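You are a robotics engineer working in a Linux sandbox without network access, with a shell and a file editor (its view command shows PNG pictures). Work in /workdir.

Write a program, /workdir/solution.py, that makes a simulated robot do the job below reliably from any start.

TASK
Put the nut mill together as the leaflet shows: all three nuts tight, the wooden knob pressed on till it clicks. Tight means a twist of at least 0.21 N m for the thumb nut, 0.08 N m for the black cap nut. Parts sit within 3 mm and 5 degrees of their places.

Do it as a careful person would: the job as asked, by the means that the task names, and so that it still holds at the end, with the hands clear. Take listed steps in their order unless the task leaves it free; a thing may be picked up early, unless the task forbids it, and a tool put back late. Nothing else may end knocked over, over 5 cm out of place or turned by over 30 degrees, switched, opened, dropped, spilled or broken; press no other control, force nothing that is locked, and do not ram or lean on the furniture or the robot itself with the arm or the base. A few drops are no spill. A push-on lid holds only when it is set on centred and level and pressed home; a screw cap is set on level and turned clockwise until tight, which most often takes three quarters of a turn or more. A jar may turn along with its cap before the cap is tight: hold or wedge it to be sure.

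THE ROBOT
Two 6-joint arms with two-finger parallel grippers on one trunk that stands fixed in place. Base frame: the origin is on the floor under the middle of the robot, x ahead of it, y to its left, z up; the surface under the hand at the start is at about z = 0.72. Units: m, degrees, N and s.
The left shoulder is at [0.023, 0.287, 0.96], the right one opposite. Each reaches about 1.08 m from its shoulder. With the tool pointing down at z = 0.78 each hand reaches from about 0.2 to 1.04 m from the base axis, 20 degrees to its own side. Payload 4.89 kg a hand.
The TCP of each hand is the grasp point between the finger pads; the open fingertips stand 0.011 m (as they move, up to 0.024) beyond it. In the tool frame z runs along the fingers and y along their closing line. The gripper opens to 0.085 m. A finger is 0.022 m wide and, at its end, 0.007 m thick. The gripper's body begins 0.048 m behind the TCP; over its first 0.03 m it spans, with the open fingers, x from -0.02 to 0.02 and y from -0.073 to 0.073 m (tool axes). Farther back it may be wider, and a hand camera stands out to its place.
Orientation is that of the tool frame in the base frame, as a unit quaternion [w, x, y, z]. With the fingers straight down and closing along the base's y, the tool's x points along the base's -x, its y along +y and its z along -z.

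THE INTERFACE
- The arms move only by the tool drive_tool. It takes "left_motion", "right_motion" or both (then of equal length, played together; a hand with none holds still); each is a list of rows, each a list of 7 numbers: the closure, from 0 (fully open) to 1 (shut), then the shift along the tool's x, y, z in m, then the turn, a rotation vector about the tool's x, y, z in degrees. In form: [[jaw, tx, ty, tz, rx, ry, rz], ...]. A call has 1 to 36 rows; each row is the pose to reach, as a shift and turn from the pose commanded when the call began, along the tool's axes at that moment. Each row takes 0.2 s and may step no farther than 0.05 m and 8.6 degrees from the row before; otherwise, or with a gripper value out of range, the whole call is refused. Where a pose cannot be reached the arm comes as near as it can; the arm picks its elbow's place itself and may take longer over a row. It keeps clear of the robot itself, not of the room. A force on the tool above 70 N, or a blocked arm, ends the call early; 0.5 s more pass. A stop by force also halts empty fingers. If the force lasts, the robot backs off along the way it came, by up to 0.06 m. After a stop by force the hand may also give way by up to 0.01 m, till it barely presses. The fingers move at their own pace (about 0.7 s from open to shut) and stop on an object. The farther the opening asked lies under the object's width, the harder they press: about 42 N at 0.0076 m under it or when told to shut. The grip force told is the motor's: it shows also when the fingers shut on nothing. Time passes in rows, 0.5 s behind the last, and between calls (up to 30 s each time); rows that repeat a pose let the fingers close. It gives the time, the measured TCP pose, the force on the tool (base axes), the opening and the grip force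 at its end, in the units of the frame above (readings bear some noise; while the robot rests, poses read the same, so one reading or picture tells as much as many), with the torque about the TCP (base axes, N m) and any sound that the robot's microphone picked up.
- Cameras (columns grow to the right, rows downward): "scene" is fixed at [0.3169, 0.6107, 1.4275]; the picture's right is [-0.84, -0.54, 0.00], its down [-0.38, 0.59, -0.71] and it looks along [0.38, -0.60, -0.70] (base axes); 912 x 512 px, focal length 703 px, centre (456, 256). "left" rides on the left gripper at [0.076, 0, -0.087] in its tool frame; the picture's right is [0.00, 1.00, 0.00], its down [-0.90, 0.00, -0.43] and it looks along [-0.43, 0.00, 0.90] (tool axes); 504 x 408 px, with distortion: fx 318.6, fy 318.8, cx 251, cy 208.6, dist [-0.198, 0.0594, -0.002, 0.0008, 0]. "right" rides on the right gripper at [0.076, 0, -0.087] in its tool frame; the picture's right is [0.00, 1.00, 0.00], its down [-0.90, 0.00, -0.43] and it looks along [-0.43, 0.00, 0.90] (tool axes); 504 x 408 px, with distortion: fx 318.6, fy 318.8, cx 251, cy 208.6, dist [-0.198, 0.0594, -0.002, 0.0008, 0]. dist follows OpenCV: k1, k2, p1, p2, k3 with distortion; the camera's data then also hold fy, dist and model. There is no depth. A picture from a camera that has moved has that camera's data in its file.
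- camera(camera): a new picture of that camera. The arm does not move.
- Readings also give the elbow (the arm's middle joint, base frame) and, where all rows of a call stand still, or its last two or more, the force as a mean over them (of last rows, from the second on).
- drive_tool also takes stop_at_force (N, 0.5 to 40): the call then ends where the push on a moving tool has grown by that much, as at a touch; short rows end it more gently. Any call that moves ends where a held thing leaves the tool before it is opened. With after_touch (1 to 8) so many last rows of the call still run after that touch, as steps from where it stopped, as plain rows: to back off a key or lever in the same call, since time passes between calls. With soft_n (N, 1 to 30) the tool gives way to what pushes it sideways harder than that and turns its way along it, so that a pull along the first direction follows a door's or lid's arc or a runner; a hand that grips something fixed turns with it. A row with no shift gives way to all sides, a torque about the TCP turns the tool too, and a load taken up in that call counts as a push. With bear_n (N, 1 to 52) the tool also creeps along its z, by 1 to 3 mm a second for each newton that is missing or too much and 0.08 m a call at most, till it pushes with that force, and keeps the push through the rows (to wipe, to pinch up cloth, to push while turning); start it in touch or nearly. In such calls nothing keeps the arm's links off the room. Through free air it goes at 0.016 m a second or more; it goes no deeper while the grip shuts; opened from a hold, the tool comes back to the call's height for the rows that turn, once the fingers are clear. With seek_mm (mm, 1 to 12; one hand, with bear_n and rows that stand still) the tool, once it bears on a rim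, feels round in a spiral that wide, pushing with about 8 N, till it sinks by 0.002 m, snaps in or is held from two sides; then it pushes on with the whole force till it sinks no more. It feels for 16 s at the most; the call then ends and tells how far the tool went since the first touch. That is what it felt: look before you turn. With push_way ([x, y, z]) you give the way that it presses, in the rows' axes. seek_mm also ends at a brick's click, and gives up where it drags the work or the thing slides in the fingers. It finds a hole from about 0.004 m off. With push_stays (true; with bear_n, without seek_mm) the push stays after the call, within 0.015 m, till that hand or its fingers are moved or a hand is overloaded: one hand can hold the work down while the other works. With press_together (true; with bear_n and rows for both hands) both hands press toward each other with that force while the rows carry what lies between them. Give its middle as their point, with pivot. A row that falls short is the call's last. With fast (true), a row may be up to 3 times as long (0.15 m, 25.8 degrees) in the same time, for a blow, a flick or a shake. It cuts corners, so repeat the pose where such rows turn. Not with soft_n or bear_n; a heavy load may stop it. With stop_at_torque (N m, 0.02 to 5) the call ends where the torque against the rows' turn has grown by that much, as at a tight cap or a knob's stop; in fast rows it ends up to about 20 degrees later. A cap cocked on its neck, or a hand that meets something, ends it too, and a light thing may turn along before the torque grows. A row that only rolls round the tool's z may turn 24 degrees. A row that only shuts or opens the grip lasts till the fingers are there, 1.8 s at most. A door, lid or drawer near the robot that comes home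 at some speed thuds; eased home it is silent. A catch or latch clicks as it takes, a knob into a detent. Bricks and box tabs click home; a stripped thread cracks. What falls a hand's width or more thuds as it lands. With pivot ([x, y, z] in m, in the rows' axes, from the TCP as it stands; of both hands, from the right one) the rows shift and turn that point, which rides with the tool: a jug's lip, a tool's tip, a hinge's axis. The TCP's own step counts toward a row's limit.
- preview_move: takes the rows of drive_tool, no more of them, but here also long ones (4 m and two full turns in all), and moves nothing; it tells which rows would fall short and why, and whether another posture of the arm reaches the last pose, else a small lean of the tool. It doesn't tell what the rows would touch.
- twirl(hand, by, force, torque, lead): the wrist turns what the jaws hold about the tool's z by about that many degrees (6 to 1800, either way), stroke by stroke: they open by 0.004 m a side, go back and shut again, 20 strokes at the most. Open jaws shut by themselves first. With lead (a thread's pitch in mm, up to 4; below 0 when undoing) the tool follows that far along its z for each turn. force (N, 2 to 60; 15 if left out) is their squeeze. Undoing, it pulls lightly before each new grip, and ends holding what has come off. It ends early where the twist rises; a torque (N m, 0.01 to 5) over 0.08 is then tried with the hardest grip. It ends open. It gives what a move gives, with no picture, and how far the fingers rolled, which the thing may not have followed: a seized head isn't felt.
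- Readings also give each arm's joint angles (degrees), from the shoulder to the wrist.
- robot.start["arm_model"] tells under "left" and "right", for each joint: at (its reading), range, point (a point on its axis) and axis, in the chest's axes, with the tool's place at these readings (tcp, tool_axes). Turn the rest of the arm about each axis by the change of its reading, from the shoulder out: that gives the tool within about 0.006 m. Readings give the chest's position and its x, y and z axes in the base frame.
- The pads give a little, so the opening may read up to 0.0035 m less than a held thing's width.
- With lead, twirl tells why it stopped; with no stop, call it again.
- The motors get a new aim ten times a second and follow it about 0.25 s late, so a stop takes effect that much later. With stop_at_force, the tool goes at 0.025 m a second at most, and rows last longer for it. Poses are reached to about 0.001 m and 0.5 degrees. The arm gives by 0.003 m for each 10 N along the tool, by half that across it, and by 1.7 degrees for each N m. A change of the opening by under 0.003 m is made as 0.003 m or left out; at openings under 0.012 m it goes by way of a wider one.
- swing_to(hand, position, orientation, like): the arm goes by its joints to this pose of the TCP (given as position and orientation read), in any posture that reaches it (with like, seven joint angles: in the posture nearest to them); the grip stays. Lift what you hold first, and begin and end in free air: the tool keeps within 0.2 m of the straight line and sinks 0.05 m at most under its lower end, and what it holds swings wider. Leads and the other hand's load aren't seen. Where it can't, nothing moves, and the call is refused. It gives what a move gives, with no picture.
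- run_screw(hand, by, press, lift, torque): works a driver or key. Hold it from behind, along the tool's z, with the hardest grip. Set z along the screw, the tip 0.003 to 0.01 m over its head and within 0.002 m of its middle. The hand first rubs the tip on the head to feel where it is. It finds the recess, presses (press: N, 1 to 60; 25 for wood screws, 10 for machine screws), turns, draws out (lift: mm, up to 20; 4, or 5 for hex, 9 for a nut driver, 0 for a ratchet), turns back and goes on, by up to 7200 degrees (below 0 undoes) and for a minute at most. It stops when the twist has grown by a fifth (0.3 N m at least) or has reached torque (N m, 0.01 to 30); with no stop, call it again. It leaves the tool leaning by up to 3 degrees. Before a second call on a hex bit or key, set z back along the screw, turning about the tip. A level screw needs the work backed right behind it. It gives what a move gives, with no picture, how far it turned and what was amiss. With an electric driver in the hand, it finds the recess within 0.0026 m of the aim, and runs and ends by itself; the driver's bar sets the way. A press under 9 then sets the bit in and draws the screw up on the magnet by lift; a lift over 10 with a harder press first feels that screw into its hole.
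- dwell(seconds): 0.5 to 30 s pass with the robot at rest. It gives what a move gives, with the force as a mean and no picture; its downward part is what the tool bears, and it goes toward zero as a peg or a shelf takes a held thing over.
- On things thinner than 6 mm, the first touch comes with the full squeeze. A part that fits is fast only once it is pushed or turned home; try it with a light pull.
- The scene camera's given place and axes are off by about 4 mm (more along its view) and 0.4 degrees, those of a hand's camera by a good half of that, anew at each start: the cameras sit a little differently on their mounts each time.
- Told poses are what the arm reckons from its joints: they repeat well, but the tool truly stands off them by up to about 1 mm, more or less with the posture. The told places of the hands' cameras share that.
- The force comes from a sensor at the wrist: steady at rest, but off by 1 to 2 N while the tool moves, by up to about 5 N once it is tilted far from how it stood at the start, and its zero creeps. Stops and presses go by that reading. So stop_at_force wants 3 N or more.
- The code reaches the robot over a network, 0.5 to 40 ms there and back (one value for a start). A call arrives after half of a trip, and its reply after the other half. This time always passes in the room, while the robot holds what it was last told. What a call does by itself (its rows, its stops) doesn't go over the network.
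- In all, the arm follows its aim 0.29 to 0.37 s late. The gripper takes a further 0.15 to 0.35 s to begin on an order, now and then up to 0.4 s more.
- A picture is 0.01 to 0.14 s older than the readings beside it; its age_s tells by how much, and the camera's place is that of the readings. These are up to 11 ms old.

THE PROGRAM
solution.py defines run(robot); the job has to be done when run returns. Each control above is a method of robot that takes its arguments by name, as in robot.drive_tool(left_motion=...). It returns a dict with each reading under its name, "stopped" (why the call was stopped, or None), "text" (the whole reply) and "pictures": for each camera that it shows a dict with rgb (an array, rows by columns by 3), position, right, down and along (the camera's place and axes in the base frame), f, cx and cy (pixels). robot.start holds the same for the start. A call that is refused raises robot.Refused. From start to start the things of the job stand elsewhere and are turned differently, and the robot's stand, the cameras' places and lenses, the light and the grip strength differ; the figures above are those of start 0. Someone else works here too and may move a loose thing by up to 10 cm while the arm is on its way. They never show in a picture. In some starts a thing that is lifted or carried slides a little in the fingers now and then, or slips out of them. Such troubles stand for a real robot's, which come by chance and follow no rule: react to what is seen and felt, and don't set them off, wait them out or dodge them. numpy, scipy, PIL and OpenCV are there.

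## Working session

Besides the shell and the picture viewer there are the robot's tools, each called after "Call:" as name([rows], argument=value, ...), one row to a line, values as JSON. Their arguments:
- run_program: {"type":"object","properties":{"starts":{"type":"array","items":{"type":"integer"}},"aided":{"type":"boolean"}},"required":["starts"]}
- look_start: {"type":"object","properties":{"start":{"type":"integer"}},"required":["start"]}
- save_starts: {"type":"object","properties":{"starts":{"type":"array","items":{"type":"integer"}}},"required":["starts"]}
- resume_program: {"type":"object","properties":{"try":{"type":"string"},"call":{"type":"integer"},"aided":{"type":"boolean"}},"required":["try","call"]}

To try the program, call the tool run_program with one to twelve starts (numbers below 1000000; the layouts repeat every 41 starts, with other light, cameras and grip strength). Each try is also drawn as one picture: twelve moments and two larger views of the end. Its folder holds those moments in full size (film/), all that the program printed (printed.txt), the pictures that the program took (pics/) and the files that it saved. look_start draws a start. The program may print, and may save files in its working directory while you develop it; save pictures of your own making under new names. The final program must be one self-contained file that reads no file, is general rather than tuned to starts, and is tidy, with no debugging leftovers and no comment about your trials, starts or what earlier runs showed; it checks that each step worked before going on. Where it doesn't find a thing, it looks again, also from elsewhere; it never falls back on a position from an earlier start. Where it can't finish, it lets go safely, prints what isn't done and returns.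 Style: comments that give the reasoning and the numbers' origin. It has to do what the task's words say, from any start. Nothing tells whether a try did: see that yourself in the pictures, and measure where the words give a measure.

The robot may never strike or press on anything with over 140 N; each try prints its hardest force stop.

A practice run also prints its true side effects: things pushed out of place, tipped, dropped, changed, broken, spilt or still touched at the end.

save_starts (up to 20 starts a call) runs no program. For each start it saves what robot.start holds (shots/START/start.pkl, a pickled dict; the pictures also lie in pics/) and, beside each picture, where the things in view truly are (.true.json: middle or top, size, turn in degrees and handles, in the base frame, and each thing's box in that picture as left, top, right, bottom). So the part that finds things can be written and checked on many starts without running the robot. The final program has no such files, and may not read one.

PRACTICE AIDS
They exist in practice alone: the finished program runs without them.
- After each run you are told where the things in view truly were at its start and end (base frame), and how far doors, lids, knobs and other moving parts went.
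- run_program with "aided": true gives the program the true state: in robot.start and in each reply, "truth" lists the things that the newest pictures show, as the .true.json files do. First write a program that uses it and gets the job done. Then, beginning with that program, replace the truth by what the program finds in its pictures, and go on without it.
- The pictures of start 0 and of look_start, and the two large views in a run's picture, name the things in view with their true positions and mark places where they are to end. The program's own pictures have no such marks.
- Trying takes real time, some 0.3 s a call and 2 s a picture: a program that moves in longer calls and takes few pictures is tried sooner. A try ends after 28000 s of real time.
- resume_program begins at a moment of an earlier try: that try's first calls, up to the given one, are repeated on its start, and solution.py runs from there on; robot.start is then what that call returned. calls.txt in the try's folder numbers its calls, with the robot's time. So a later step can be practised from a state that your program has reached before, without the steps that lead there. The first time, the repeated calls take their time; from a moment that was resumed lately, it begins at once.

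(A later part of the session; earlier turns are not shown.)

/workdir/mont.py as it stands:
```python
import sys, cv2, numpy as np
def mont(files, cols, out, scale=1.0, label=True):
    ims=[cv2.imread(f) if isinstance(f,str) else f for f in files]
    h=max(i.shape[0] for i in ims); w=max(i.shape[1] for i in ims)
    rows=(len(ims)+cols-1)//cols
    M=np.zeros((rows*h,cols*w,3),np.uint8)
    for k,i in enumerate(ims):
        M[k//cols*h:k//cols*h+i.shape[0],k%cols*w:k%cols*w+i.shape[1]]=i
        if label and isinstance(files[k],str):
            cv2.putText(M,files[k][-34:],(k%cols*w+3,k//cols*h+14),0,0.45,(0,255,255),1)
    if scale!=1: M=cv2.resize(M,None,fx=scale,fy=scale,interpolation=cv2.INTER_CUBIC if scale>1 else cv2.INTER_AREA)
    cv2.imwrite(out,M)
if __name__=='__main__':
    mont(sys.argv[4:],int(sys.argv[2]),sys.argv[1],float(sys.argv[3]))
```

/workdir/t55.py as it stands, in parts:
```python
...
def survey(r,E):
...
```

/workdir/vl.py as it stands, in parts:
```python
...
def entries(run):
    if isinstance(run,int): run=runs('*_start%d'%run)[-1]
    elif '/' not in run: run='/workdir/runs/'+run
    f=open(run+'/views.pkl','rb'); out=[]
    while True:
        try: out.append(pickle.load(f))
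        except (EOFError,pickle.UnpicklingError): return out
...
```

```bash
cd /workdir && tail -8 t55.py; cat > t67.py <<'EOF'
from t55 import *
import t55; t55.MODE=''
E=entries(176); t55.survey('023_176',E)
EOF
timeout 400 python t67.py 2>&1 | tail -14
```

```text
            part=min(b.things[1:],key=miss); b.close_views=lambda *a:vs
            c=time.process_time(); th=b.look_closely(part,b.besides(part)); d,dt=terr(part.shape,th,E[k:k+2])
            print(r[-8:],'close%d'%k,part.shape.name.split()[-1],'%.2f'%th.score,'%.1f %.0f'%(d,dt) if d is not None else 'nan nan','%.1fs'%(time.process_time()-c),flush=True)
if __name__=='__main__':
    MODE=os.environ.get('MODE',''); A=sys.argv[1:]; R=runs(os.environ.get('RUNS','02*'))
    for r in R[int(A[0][1])::2] if A[0][0]=='h' else [runs('*_start'+a)[-1] for a in A]:
        E=entries(r); G=survey(r,E)
        if len(G)==2 and 'f' not in MODE: close(r,E,G)
023_176 far bridge 0.64 0.5 0 3.2s
023_176 far crank 0.52 1.0 0 4.5s
023_176 far bush 0.66 0.4 0 1.0s
023_176 far collar 0.66 0.9 1 0.7s
023_176 far nut 0.59 0.7 0 1.1s
023_176 far nut 0.57 0.5 0 1.0s
023_176 far nut 0.47 1.5 0 1.2s
023_176 far knob 0.56 0.9 2 1.2s
023_176 far hopper 0.53 0.6 0 3.1s
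023_176 far drawer 0.57 0.8 0 3.2s
023_176 far ring 0.58 0.5 0 3.1s
023_176 far shaft 0.56 0.5 0 2.6s
```

Call:
run_program(starts=[213,214,218,232,233,234,235,237,238,239,240,241], aided=true)

```text
start 213: the program ran to its end; ended at 1274 s after 576 calls; force stops 0; side effects: none; picture: runs/024_start213/film.png
truly, at the start (base frame, m): mill body middle [0.756, -0.023, 0.805], turned -89.0 degrees; catch drawer middle [0.768, 0.191, 0.751], turned -82.0 degrees; grinding ring middle [0.667, 0.384, 0.74], turned 109.0 degrees; red hopper middle [0.848, 0.349, 0.754], turned -46.0 degrees; grinding shaft middle [0.707, 0.303, 0.739], turned 96.0 degrees; black bridge middle [0.843, -0.347, 0.74], turned -88.0 degrees; white bush middle [0.837, -0.242, 0.737], turned 84.0 degrees; blue collar middle [0.64, -0.46, 0.726], turned 49.0 degrees; mill crank middle [0.68, -0.337, 0.741], turned -90.0 degrees; thumb nut middle [0.737, -0.159, 0.735], turned 169.0 degrees; thumb nut middle [0.744, -0.256, 0.735], turned -3.0 degrees; black cap nut middle [0.764, -0.466, 0.735], turned -115.0 degrees; wooden knob middle [0.796, -0.157, 0.741], turned 90.0 degrees; mill parts board middle [0.769, -0.304, 0.728], turned -88.0 degrees; hopper board middle [0.756, 0.276, 0.731], turned -82.0 degrees
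truly, at the end (base frame, m): mill body middle [0.756, -0.023, 0.805], turned -89.0 degrees; catch drawer middle [0.733, -0.024, 0.755], turned -89.0 degrees; grinding ring middle [0.756, -0.024, 0.812], turned 91.0 degrees; red hopper middle [0.755, -0.023, 0.838], turned -35.0 degrees; grinding shaft middle [0.756, -0.024, 0.851], turned -91.0 degrees; black bridge middle [0.756, -0.023, 0.87], turned -89.0 degrees; white bush middle [0.756, -0.023, 0.875], turned 91.0 degrees; blue collar middle [0.756, -0.023, 0.89], turned 46.0 degrees; mill crank middle [0.757, -0.065, 0.908], turned -89.0 degrees; thumb nut middle [0.755, 0.04, 0.881], turned 161.0 degrees; thumb nut middle [0.756, -0.086, 0.881], turned -9.0 degrees; black cap nut middle [0.756, -0.024, 0.919], turned -116.0 degrees; wooden knob middle [0.757, -0.11, 0.923], turned 68.0 degrees
truly, parts that move: kitchen scale tare button slides from 0 (shut) to 2 (open) mm: -0 at the start, -0 to -0 on the way, -0 at the end
test drops: grinding shaft hopper
hopper: test drop of the hopper
grinding shaft: test drop of the grinding shaft
The nut mill is put together.
t 1274

start 214: the program ran to its end; ended at 1335 s after 592 calls; force stops 0; side effects: none; picture: runs/024_start214/film.png
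truly, at the start (base frame, m): mill body middle [0.681, -0.122, 0.805], turned -90.0 degrees; catch drawer middle [0.769, 0.103, 0.751], turned -82.0 degrees; grinding ring middle [0.64, 0.246, 0.74], turned 0.0 degrees; red hopper middle [0.806, 0.288, 0.751], turned 178.0 degrees; grinding shaft middle [0.602, 0.089, 0.734], turned -84.0 degrees; black bridge middle [0.789, -0.435, 0.74], turned -81.0 degrees; white bush middle [0.68, -0.383, 0.737], turned 36.0 degrees; blue collar middle [0.679, -0.564, 0.732], turned 84.0 degrees; mill crank middle [0.642, -0.502, 0.744], turned -180.0 degrees; thumb nut middle [0.637, -0.256, 0.733], turned 107.0 degrees; thumb nut middle [0.752, -0.567, 0.727], turned 60.0 degrees; black cap nut middle [0.787, -0.265, 0.738], turned -103.0 degrees; wooden knob middle [0.656, -0.313, 0.742], turned -10.0 degrees; mill parts board middle [0.711, -0.402, 0.728], turned -81.0 degrees; hopper board middle [0.709, 0.146, 0.731], turned -90.0 degrees; small zip bag middle [0.882, -0.318, 0.722]
truly, at the end (base frame, m): mill body middle [0.682, -0.122, 0.805], turned -90.0 degrees; catch drawer middle [0.66, -0.123, 0.755], turned -90.0 degrees; grinding ring middle [0.682, -0.122, 0.812], turned 91.0 degrees; red hopper middle [0.682, -0.123, 0.838], turned -180.0 degrees; grinding shaft middle [0.681, -0.122, 0.851], turned 178.0 degrees; black bridge middle [0.682, -0.122, 0.87], turned -90.0 degrees; white bush middle [0.682, -0.122, 0.875], turned 48.0 degrees; mill crank middle [0.682, -0.163, 0.908], turned -89.0 degrees; thumb nut middle [0.681, -0.059, 0.881], turned -9.0 degrees; thumb nut middle [0.682, -0.185, 0.881], turned 42.0 degrees; black cap nut middle [0.681, -0.123, 0.919], turned -46.0 degrees; wooden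 knob middle [0.683, -0.208, 0.923], turned 82.0 degrees; mill parts board middle [0.711, -0.402, 0.728], turned -81.0 degrees
truly, parts that move: kitchen scale tare button slides from 0 (shut) to 2 (open) mm: -0 at the start, -0 to -0 on the way, -0 at the end
test drops: cap nut bush
bush: test drop of the bush
cap nut: test drop of the cap nut
The nut mill is put together.
t 1335

start 218: the program ran to its end; ended at 1327 s after 595 calls; force stops 0; side effects: none; picture: runs/024_start218/film.png
truly, at the start (base frame, m): mill body middle [0.79, -0.126, 0.805], turned -90.0 degrees; catch drawer middle [0.777, 0.069, 0.751], turned -82.0 degrees; grinding ring middle [0.904, 0.077, 0.74], turned -178.0 degrees; red hopper middle [0.848, 0.287, 0.754], turned -92.0 degrees; grinding shaft middle [0.823, 0.162, 0.739], turned 102.0 degrees; black bridge middle [0.88, -0.437, 0.74], turned -83.0 degrees; white bush middle [0.826, -0.296, 0.737], turned 31.0 degrees; blue collar middle [0.9, -0.546, 0.731], turned -21.0 degrees; mill crank middle [0.817, -0.476, 0.749], turned -72.0 degrees; thumb nut middle [0.78, -0.372, 0.735], turned -57.0 degrees; thumb nut middle [0.694, -0.424, 0.732], turned 18.0 degrees; black cap nut middle [0.703, -0.522, 0.735], turned 72.0 degrees; wooden knob middle [0.707, -0.28, 0.742], turned -13.0 degrees; mill parts board middle [0.804, -0.4, 0.728], turned -83.0 degrees; hopper board middle [0.805, 0.154, 0.731], turned -88.0 degrees
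truly, at the end (base frame, m): mill body middle [0.79, -0.126, 0.805], turned -90.0 degrees; catch drawer middle [0.768, -0.126, 0.755], turned -90.0 degrees; grinding ring middle [0.791, -0.126, 0.812], turned 90.0 degrees; red hopper middle [0.79, -0.127, 0.838], turned -93.0 degrees; grinding shaft middle [0.791, -0.126, 0.851], turned 92.0 degrees; black bridge middle [0.791, -0.126, 0.87], turned -90.0 degrees; white bush middle [0.791, -0.126, 0.875], turned 72.0 degrees; blue collar middle [0.791, -0.126, 0.89], turned 1.0 degrees; mill crank middle [0.792, -0.167, 0.908], turned -88.0 degrees; thumb nut middle [0.791, -0.189, 0.881], turned -78.0 degrees; thumb nut middle [0.79, -0.063, 0.881], turned -18.0 degrees; black cap nut middle [0.791, -0.127, 0.919], turned 78.0 degrees; wooden knob middle [0.793, -0.213, 0.923], turned 85.0 degrees
truly, parts that move: kitchen scale tare button slides from 0 (shut) to 2 (open) mm: -0 at the start, -0 to -0 on the way, -0 at the end
test drops: thumb nut crank
first thumb nut: test drop of the thumb nut
crank: test drop of the crank
The nut mill is put together.
t 1327

start 232: the program ran to its end; ended at 1804 s after 529 calls; force stops 1, the hardest at 70 N; side effects: zip bag was pushed out of place; picture: runs/024_start232/film.png
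truly, at the start (base frame, m): mill body middle [0.725, -0.183, 0.805], turned -90.0 degrees; catch drawer middle [0.773, -0.001, 0.751], turned 3.0 degrees; grinding ring middle [0.63, 0.242, 0.74], turned 79.0 degrees; red hopper middle [0.762, 0.235, 0.754], turned -15.0 degrees; grinding shaft middle [0.638, 0.177, 0.735], turned 79.0 degrees; black bridge middle [0.797, -0.505, 0.74], turned -89.0 degrees; white bush middle [0.737, -0.318, 0.737], turned -1.0 degrees; blue collar middle [0.612, -0.452, 0.731], turned -149.0 degrees; mill crank middle [0.726, -0.562, 0.748], turned -94.0 degrees; thumb nut middle [0.674, -0.378, 0.735], turned 114.0 degrees; thumb nut middle [0.734, -0.413, 0.735], turned -33.0 degrees; black cap nut middle [0.609, -0.355, 0.736], turned -82.0 degrees; wooden knob middle [0.638, -0.588, 0.742], turned 31.0 degrees; hopper board middle [0.707, 0.097, 0.731], turned -96.0 degrees; mill parts board middle [0.724, -0.461, 0.728], turned -89.0 degrees
truly, at the end (base frame, m): mill body middle [0.724, -0.182, 0.805], turned -90.0 degrees; catch drawer middle [0.703, -0.183, 0.755], turned -90.0 degrees; grinding ring middle [0.725, -0.182, 0.812], turned 90.0 degrees; red hopper middle [0.889, -0.189, 0.749], turned 13.0 degrees; grinding shaft middle [0.865, -0.178, 0.763], turned -155.0 degrees; black bridge middle [0.797, -0.505, 0.74], turned -89.0 degrees; white bush middle [0.714, -0.024, 0.737], turned 2.0 degrees; blue collar middle [0.612, -0.452, 0.731], turned -149.0 degrees; mill crank middle [0.726, -0.562, 0.748], turned -94.0 degrees; thumb nut middle [0.704, 0.078, 0.735], turned 116.0 degrees; thumb nut middle [0.734, -0.413, 0.735], turned -33.0 degrees; black cap nut middle [0.609, -0.355, 0.736], turned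 -82.0 degrees; wooden knob middle [0.636, -0.583, 0.741], turned 101.0 degrees; hopper board middle [0.707, 0.097, 0.731], turned -96.0 degrees; small zip bag middle [0.936, -0.136, 0.722]; small zip bag middle [0.88, -0.261, 0.722]
truly, parts that move: kitchen scale tare button slides from 0 (shut) to 2 (open) mm: -0 at the start, -0 to -0 on the way, -0 at the end
test drops: grinding shaft crank
grinding shaft: test drop of the grinding shaft
grinding shaft: the grinding shaft doesn't sit right
TIME CAP in grinding shaft
t 1804

start 233: the program ran to its end; ended at 1711 s after 713 calls; force stops 0; side effects: none; picture: runs/024_start233/film.png
truly, at the start (base frame, m): mill body middle [0.792, -0.08, 0.805], turned -89.0 degrees; catch drawer middle [0.728, 0.126, 0.751], turned 10.0 degrees; grinding ring middle [0.645, 0.296, 0.739], turned -130.0 degrees; red hopper middle [0.784, 0.328, 0.754], turned 85.0 degrees; grinding shaft middle [0.835, 0.234, 0.739], turned 12.0 degrees; black bridge middle [0.848, -0.394, 0.74], turned -88.0 degrees; white bush middle [0.781, -0.302, 0.737], turned -154.0 degrees; blue collar middle [0.74, -0.469, 0.734], turned 167.0 degrees; mill crank middle [0.667, -0.516, 0.737], turned -52.0 degrees; thumb nut middle [0.711, -0.208, 0.735], turned -171.0 degrees; thumb nut middle [0.68, -0.293, 0.735], turned -7.0 degrees; black cap nut middle [0.713, -0.36, 0.738], turned -176.0 degrees; wooden knob middle [0.878, -0.225, 0.739], turned -38.0 degrees; mill parts board middle [0.774, -0.352, 0.728], turned -88.0 degrees; hopper board middle [0.751, 0.187, 0.731], turned -92.0 degrees; flour scoop middle [0.95, -0.53, 0.736], turned -86.0 degrees
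truly, at the end (base frame, m): mill body middle [0.794, -0.081, 0.805], turned -89.0 degrees; catch drawer middle [0.772, -0.082, 0.755], turned -89.0 degrees; grinding ring middle [0.794, -0.081, 0.812], turned -88.0 degrees; red hopper middle [0.794, -0.081, 0.838], turned 79.0 degrees; black bridge middle [0.794, -0.081, 0.87], turned -89.0 degrees; white bush middle [0.794, -0.081, 0.875], turned -85.0 degrees; blue collar middle [0.794, -0.08, 0.89], turned -120.0 degrees; mill crank middle [0.795, -0.122, 0.908], turned -89.0 degrees; thumb nut middle [0.792, -0.018, 0.881], turned -16.0 degrees; black cap nut middle [0.794, -0.081, 0.919], turned -88.0 degrees; wooden knob middle [0.796, -0.167, 0.923], turned -66.0 degrees
truly, parts that move: kitchen scale tare button slides from 0 (shut) to 2 (open) mm: -0 at the start, -0 to -0 on the way, -0 at the end
test drops: bush bridge
grinding shaft: the grinding shaft doesn't go in
bridge: test drop of the bridge
first thumb nut: the right hand didn't get through: stopped in row 6 (right hand): the held thing left the tool; the commanded pose is now the measured one
bush: test drop of the bush
knob: the knob doesn't go in
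The nut mill is put together.
t 1711

start 234: the program ran to its end; ended at 950 s after 386 calls; force stops 0; side effects: none; picture: runs/024_start234/film.png
truly, at the start (base frame, m): mill body middle [0.733, -0.075, 0.806], turned 160.0 degrees; catch drawer middle [0.659, 0.113, 0.751], turned -93.0 degrees; grinding ring middle [0.688, 0.34, 0.74], turned -20.0 degrees; red hopper middle [0.708, 0.228, 0.754], turned -95.0 degrees; grinding shaft middle [0.542, 0.082, 0.731], turned -168.0 degrees; black bridge middle [0.715, -0.427, 0.74], turned -95.0 degrees; white bush middle [0.674, -0.303, 0.737], turned -37.0 degrees; blue collar middle [0.533, -0.312, 0.731], turned -101.0 degrees; mill crank middle [0.649, -0.416, 0.749], turned -95.0 degrees; thumb nut middle [0.743, -0.296, 0.735], turned 100.0 degrees; thumb nut middle [0.548, -0.24, 0.732], turned -9.0 degrees; black cap nut middle [0.558, -0.398, 0.738], turned -83.0 degrees; wooden knob middle [0.637, -0.512, 0.742], turned 14.0 degrees; mill parts board middle [0.648, -0.375, 0.728], turned -95.0 degrees; hopper board middle [0.664, 0.198, 0.731], turned -93.0 degrees; clear tub middle [0.901, 0.239, 0.747], turned -90.0 degrees
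truly, at the end (base frame, m): mill body middle [0.733, -0.074, 0.806], turned 160.0 degrees; catch drawer middle [0.741, -0.053, 0.756], turned 160.0 degrees; grinding ring middle [0.733, -0.075, 0.813], turned -20.0 degrees; red hopper middle [0.732, -0.075, 0.839], turned -97.0 degrees; grinding shaft middle [0.732, -0.074, 0.852], turned 136.0 degrees; black bridge middle [0.732, -0.075, 0.871], turned -20.0 degrees; white bush middle [0.732, -0.075, 0.877], turned -41.0 degrees; blue collar middle [0.533, -0.312, 0.731], turned -101.0 degrees; mill crank middle [0.649, -0.416, 0.749], turned -95.0 degrees; thumb nut middle [0.673, -0.053, 0.882], turned 95.0 degrees; thumb nut middle [0.792, -0.096, 0.883], turned 59.0 degrees; black cap nut middle [0.558, -0.398, 0.738], turned -83.0 degrees; wooden knob middle [0.636, -0.507, 0.741], turned 84.0 degrees; mill parts board middle [0.648, -0.375, 0.728], turned -95.0 degrees; hopper board middle [0.664, 0.198, 0.731], turned -93.0 degrees
truly, parts that move: kitchen scale tare button slides from 0 (shut) to 2 (open) mm: -0 at the start, -0 to -0 on the way, -0 at the end; right box latch turns from 0 (shut) to 80 (open) degrees: 0 at the start, 0 to 0 on the way, 0 at the end
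test drops: grinding ring collar
grinding ring: test drop of the grinding ring
collar: the left hand didn't get through: left hand out of reach, approached as far as the arm can
collar: the left hand didn't get through: left hand out of reach, approached as far as the arm can
collar: the left hand didn't get through: left hand out of reach, approached as far as the arm can
collar: the left hand didn't get through: left hand out of reach, approached as far as the arm can
Not done: collar, crank, cap nut, crank turned for the knob, knob, shaft centred, crank as in the leaflet
t 950

start 235: the program ran to its end; ended at 1424 s after 645 calls; force stops 0; side effects: none; picture: runs/024_start235/film.png
truly, at the start (base frame, m): mill body middle [0.777, -0.075, 0.805], turned -92.0 degrees; catch drawer middle [0.867, 0.172, 0.751], turned -144.0 degrees; grinding ring middle [0.729, 0.333, 0.74], turned 44.0 degrees; red hopper middle [0.851, 0.354, 0.752], turned 90.0 degrees; grinding shaft middle [0.745, 0.243, 0.738], turned -66.0 degrees; black bridge middle [0.888, -0.409, 0.74], turned -79.0 degrees; white bush middle [0.691, -0.307, 0.737], turned -125.0 degrees; blue collar middle [0.837, -0.356, 0.734], turned -77.0 degrees; mill crank middle [0.804, -0.493, 0.745], turned -82.0 degrees; thumb nut middle [0.887, -0.513, 0.735], turned -91.0 degrees; thumb nut middle [0.792, -0.235, 0.735], turned -50.0 degrees; black cap nut middle [0.851, -0.236, 0.738], turned 65.0 degrees; wooden knob middle [0.782, -0.329, 0.742], turned 143.0 degrees; hopper board middle [0.813, 0.196, 0.731], turned -93.0 degrees; mill parts board middle [0.809, -0.379, 0.728], turned -79.0 degrees
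truly, at the end (base frame, m): mill body middle [0.778, -0.075, 0.805], turned -92.0 degrees; catch drawer middle [0.756, -0.075, 0.755], turned -92.0 degrees; grinding ring middle [0.778, -0.075, 0.812], turned 87.0 degrees; red hopper middle [0.777, -0.076, 0.838], turned 90.0 degrees; grinding shaft middle [0.777, -0.075, 0.851], turned 180.0 degrees; black bridge middle [0.778, -0.075, 0.87], turned -92.0 degrees; white bush middle [0.778, -0.075, 0.875], turned -123.0 degrees; blue collar middle [0.778, -0.075, 0.89], turned -78.0 degrees; mill crank middle [0.775, -0.116, 0.908], turned -92.0 degrees; thumb nut middle [0.78, -0.012, 0.881], turned -88.0 degrees; thumb nut middle [0.775, -0.138, 0.881], turned -59.0 degrees; black cap nut middle [0.777, -0.076, 0.919], turned 67.0 degrees; wooden knob middle [0.773, -0.161, 0.923], turned 94.0 degrees
truly, parts that move: kitchen scale tare button slides from 0 (shut) to 2 (open) mm: -0 at the start, -0 to -0 on the way, -0 at the end
test drops: crank knob
crank: test drop of the crank
crank: test drop of the knob
crank: no grip suits the crank
The nut mill is put together.
t 1424

start 237: the program ran to its end; ended at 1771 s after 721 calls; force stops 0; side effects: none; picture: runs/024_start237/film.png
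truly, at the start (base frame, m): mill body middle [0.736, -0.141, 0.805], turned -89.0 degrees; catch drawer middle [0.762, 0.058, 0.751], turned 88.0 degrees; grinding ring middle [0.632, 0.177, 0.74], turned 95.0 degrees; red hopper middle [0.771, 0.272, 0.754], turned 36.0 degrees; grinding shaft middle [0.586, -0.009, 0.726], turned 83.0 degrees; black bridge middle [0.777, -0.458, 0.74], turned -86.0 degrees; white bush middle [0.703, -0.46, 0.737], turned -105.0 degrees; blue collar middle [0.636, -0.376, 0.734], turned 149.0 degrees; mill crank middle [0.693, -0.566, 0.741], turned 93.0 degrees; thumb nut middle [0.606, -0.424, 0.735], turned 14.0 degrees; thumb nut middle [0.724, -0.298, 0.735], turned -150.0 degrees; black cap nut middle [0.703, -0.388, 0.738], turned 170.0 degrees; wooden knob middle [0.786, -0.281, 0.742], turned -42.0 degrees; mill parts board middle [0.702, -0.419, 0.728], turned -86.0 degrees; hopper board middle [0.694, 0.157, 0.731], turned -87.0 degrees
truly, at the end (base frame, m): mill body middle [0.736, -0.14, 0.805], turned -89.0 degrees; catch drawer middle [0.714, -0.141, 0.755], turned -89.0 degrees; grinding ring middle [0.736, -0.14, 0.812], turned 91.0 degrees; red hopper middle [0.736, -0.14, 0.838], turned 29.0 degrees; black bridge middle [0.736, -0.141, 0.87], turned -89.0 degrees; mill crank middle [0.737, -0.182, 0.908], turned -89.0 degrees; thumb nut middle [0.735, -0.077, 0.881], turned 3.0 degrees; thumb nut middle [0.737, -0.203, 0.881], turned -164.0 degrees; black cap nut middle [0.736, -0.141, 0.919], turned -4.0 degrees; wooden knob middle [0.737, -0.227, 0.923], turned -57.0 degrees; mill parts board middle [0.702, -0.419, 0.728], turned -86.0 degrees
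truly, parts that move: kitchen scale tare button slides from 0 (shut) to 2 (open) mm: -0 at the start, -0 to -0 on the way, -0 at the end; right box latch turns from 0 (shut) to 80 (open) degrees: 0 at the start, 0 to 0 on the way, 0 at the end; left box latch turns from 0 (shut) to 80 (open) degrees: 0 at the start, 0 to 0 on the way, 0 at the end
test drops: knob grinding ring
grinding ring: test drop of the grinding ring
knob: test drop of the knob
The nut mill is put together.
t 1771

start 238: the program ran to its end; ended at 1338 s after 626 calls; force stops 0; side effects: none; picture: runs/024_start238/film.png
truly, at the start (base frame, m): mill body middle [0.74, -0.04, 0.805], turned -89.0 degrees; catch drawer middle [0.732, 0.161, 0.751], turned -4.0 degrees; grinding ring middle [0.686, 0.332, 0.74], turned -3.0 degrees; red hopper middle [0.829, 0.327, 0.754], turned 153.0 degrees; grinding shaft middle [0.855, 0.111, 0.736], turned 73.0 degrees; black bridge middle [0.856, -0.377, 0.74], turned -87.0 degrees; white bush middle [0.801, -0.198, 0.737], turned -148.0 degrees; blue collar middle [0.724, -0.391, 0.734], turned 140.0 degrees; mill crank middle [0.789, -0.376, 0.749], turned -87.0 degrees; thumb nut middle [0.709, -0.23, 0.735], turned -87.0 degrees; thumb nut middle [0.768, -0.29, 0.735], turned -71.0 degrees; black cap nut middle [0.766, -0.467, 0.738], turned 13.0 degrees; wooden knob middle [0.703, -0.459, 0.742], turned -97.0 degrees; hopper board middle [0.749, 0.228, 0.731], turned -93.0 degrees; mill parts board middle [0.781, -0.336, 0.728], turned -87.0 degrees
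truly, at the end (base frame, m): mill body middle [0.74, -0.04, 0.805], turned -90.0 degrees; catch drawer middle [0.719, -0.04, 0.755], turned -90.0 degrees; grinding ring middle [0.741, -0.04, 0.812], turned -90.0 degrees; red hopper middle [0.741, -0.04, 0.838], turned 148.0 degrees; grinding shaft middle [0.741, -0.04, 0.851], turned 93.0 degrees; black bridge middle [0.741, -0.04, 0.87], turned -90.0 degrees; white bush middle [0.741, -0.04, 0.875], turned -160.0 degrees; mill crank middle [0.74, -0.081, 0.908], turned -90.0 degrees; thumb nut middle [0.74, 0.023, 0.881], turned -103.0 degrees; thumb nut middle [0.741, -0.103, 0.881], turned -81.0 degrees; black cap nut middle [0.741, -0.041, 0.919], turned 15.0 degrees; wooden knob middle [0.741, -0.126, 0.923], turned -141.0 degrees
truly, parts that move: kitchen scale tare button slides from 0 (shut) to 2 (open) mm: -0 at the start, -0 to -0 on the way, -0 at the end
test drops: drawer crank
drawer: test drop of the drawer
bush: the bush isn't where it was
crank: test drop of the crank
The nut mill is put together.
t 1338

start 239: the program ran to its end; ended at 1214 s after 501 calls; force stops 0; side effects: none; picture: runs/024_start239/film.png
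truly, at the start (base frame, m): mill body middle [0.662, -0.049, 0.805], turned -92.0 degrees; catch drawer middle [0.628, 0.141, 0.751], turned 175.0 degrees; grinding ring middle [0.542, 0.352, 0.737], turned -139.0 degrees; red hopper middle [0.669, 0.293, 0.754], turned 82.0 degrees; grinding shaft middle [0.762, 0.089, 0.736], turned -28.0 degrees; black bridge middle [0.719, -0.397, 0.74], turned -87.0 degrees; white bush middle [0.661, -0.294, 0.737], turned 144.0 degrees; blue collar middle [0.547, -0.483, 0.734], turned 52.0 degrees; mill crank middle [0.633, -0.481, 0.745], turned 86.0 degrees; thumb nut middle [0.589, -0.212, 0.735], turned 75.0 degrees; thumb nut middle [0.598, -0.267, 0.735], turned 99.0 degrees; black cap nut middle [0.566, -0.384, 0.738], turned -57.0 degrees; wooden knob middle [0.7, -0.216, 0.742], turned -112.0 degrees; hopper board middle [0.653, 0.226, 0.731], turned -92.0 degrees; mill parts board middle [0.645, -0.355, 0.728], turned -87.0 degrees; small zip bag middle [0.835, -0.048, 0.722]
truly, at the end (base frame, m): mill body middle [0.662, -0.049, 0.805], turned -92.0 degrees; catch drawer middle [0.64, -0.049, 0.755], turned -92.0 degrees; red hopper middle [0.662, -0.048, 0.838], turned 73.0 degrees; mill crank middle [0.659, -0.091, 0.906], turned -94.0 degrees; black cap nut middle [0.566, -0.384, 0.738], turned -57.0 degrees; wooden knob middle [0.695, -0.214, 0.741], turned 178.0 degrees; mill parts board middle [0.645, -0.355, 0.728], turned -87.0 degrees; hopper board middle [0.653, 0.226, 0.731], turned -92.0 degrees
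truly, parts that move: kitchen scale tare button slides from 0 (shut) to 2 (open) mm: -0 at the start, -0 to -0 on the way, -0 at the end
test drops: crank bridge
bridge: test drop of the bridge
crank: test drop of the crank
crank: the crank doesn't go in
crank: a finger met something
crank: a finger met something
Not done: crank, cap nut, crank turned for the knob, knob, shaft centred, crank as in the leaflet
t 1214

start 240: the program ran to its end; ended at 1263 s after 571 calls; force stops 0; side effects: none; picture: runs/024_start240/film.png
truly, at the start (base frame, m): mill body middle [0.825, -0.033, 0.805], turned -90.0 degrees; catch drawer middle [0.892, 0.161, 0.751], turned 102.0 degrees; grinding ring middle [0.707, 0.137, 0.74], turned -49.0 degrees; red hopper middle [0.917, 0.311, 0.754], turned -6.0 degrees; grinding shaft middle [0.733, 0.267, 0.739], turned -1.0 degrees; black bridge middle [0.886, -0.369, 0.74], turned -87.0 degrees; white bush middle [0.852, -0.239, 0.737], turned 4.0 degrees; blue collar middle [0.775, -0.444, 0.734], turned 149.0 degrees; mill crank middle [0.727, -0.37, 0.741], turned -180.0 degrees; thumb nut middle [0.715, -0.248, 0.735], turned 16.0 degrees; thumb nut middle [0.78, -0.269, 0.735], turned 140.0 degrees; black cap nut middle [0.705, -0.453, 0.736], turned 13.0 degrees; wooden knob middle [0.731, -0.126, 0.734], turned -104.0 degrees; mill parts board middle [0.812, -0.328, 0.728], turned -87.0 degrees; hopper board middle [0.814, 0.245, 0.731], turned -94.0 degrees
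truly, at the end (base frame, m): mill body middle [0.825, -0.033, 0.805], turned -90.0 degrees; catch drawer middle [0.803, -0.032, 0.755], turned -90.0 degrees; grinding ring middle [0.826, -0.033, 0.812], turned -89.0 degrees; red hopper middle [0.825, -0.033, 0.838], turned -4.0 degrees; grinding shaft middle [0.825, -0.033, 0.851], turned 177.0 degrees; black bridge middle [0.826, -0.034, 0.87], turned -90.0 degrees; white bush middle [0.825, -0.033, 0.875], turned 20.0 degrees; blue collar middle [0.825, -0.033, 0.89], turned 155.0 degrees; mill crank middle [0.825, -0.074, 0.908], turned -91.0 degrees; thumb nut middle [0.825, 0.03, 0.881], turned 19.0 degrees; thumb nut middle [0.825, -0.096, 0.881], turned 135.0 degrees; black cap nut middle [0.826, -0.034, 0.919], turned 95.0 degrees; wooden knob middle [0.825, -0.119, 0.923], turned -64.0 degrees
truly, parts that move: kitchen scale tare button slides from 0 (shut) to 2 (open) mm: -0 at the start, -0 to -0 on the way, -0 at the end
test drops: bridge drawer
drawer: test drop of the drawer
bridge: test drop of the bridge
The nut mill is put together.
t 1263

start 241: the program ran to its end; ended at 1330 s after 591 calls; force stops 0; side effects: none; picture: runs/024_start241/film.png
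truly, at the start (base frame, m): mill body middle [0.708, -0.095, 0.805], turned -92.0 degrees; catch drawer middle [0.842, 0.136, 0.751], turned -21.0 degrees; grinding ring middle [0.671, 0.322, 0.74], turned 122.0 degrees; red hopper middle [0.79, 0.35, 0.753], turned -89.0 degrees; grinding shaft middle [0.704, 0.196, 0.739], turned 122.0 degrees; black bridge middle [0.822, -0.404, 0.74], turned -88.0 degrees; white bush middle [0.804, -0.265, 0.737], turned -77.0 degrees; blue collar middle [0.778, -0.509, 0.734], turned 165.0 degrees; mill crank middle [0.755, -0.402, 0.749], turned -88.0 degrees; thumb nut middle [0.652, -0.302, 0.735], turned -102.0 degrees; thumb nut middle [0.679, -0.449, 0.735], turned 42.0 degrees; black cap nut middle [0.677, -0.51, 0.738], turned -155.0 degrees; wooden knob middle [0.703, -0.254, 0.742], turned -166.0 degrees; hopper board middle [0.749, 0.192, 0.731], turned -89.0 degrees; mill parts board middle [0.748, -0.361, 0.728], turned -88.0 degrees
truly, at the end (base frame, m): mill body middle [0.708, -0.095, 0.805], turned -92.0 degrees; catch drawer middle [0.686, -0.094, 0.755], turned -92.0 degrees; grinding ring middle [0.707, -0.094, 0.812], turned 88.0 degrees; red hopper middle [0.708, -0.094, 0.838], turned -93.0 degrees; grinding shaft middle [0.708, -0.095, 0.851], turned 90.0 degrees; black bridge middle [0.708, -0.094, 0.87], turned -92.0 degrees; white bush middle [0.707, -0.094, 0.875], turned -4.0 degrees; blue collar middle [0.708, -0.094, 0.89], turned -121.0 degrees; mill crank middle [0.706, -0.136, 0.908], turned -92.0 degrees; thumb nut middle [0.706, -0.158, 0.881], turned -101.0 degrees; thumb nut middle [0.711, -0.032, 0.881], turned 27.0 degrees; black cap nut middle [0.707, -0.095, 0.919], turned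 -148.0 degrees; wooden knob middle [0.704, -0.181, 0.923], turned 168.0 degrees; mill parts board middle [0.748, -0.361, 0.728], turned -88.0 degrees
truly, parts that move: kitchen scale tare button slides from 0 (shut) to 2 (open) mm: -0 at the start, -0 to -0 on the way, -0 at the end
test drops: cap nut bush
bush: test drop of the bush
cap nut: test drop of the cap nut
The nut mill is put together.
t 1330
```

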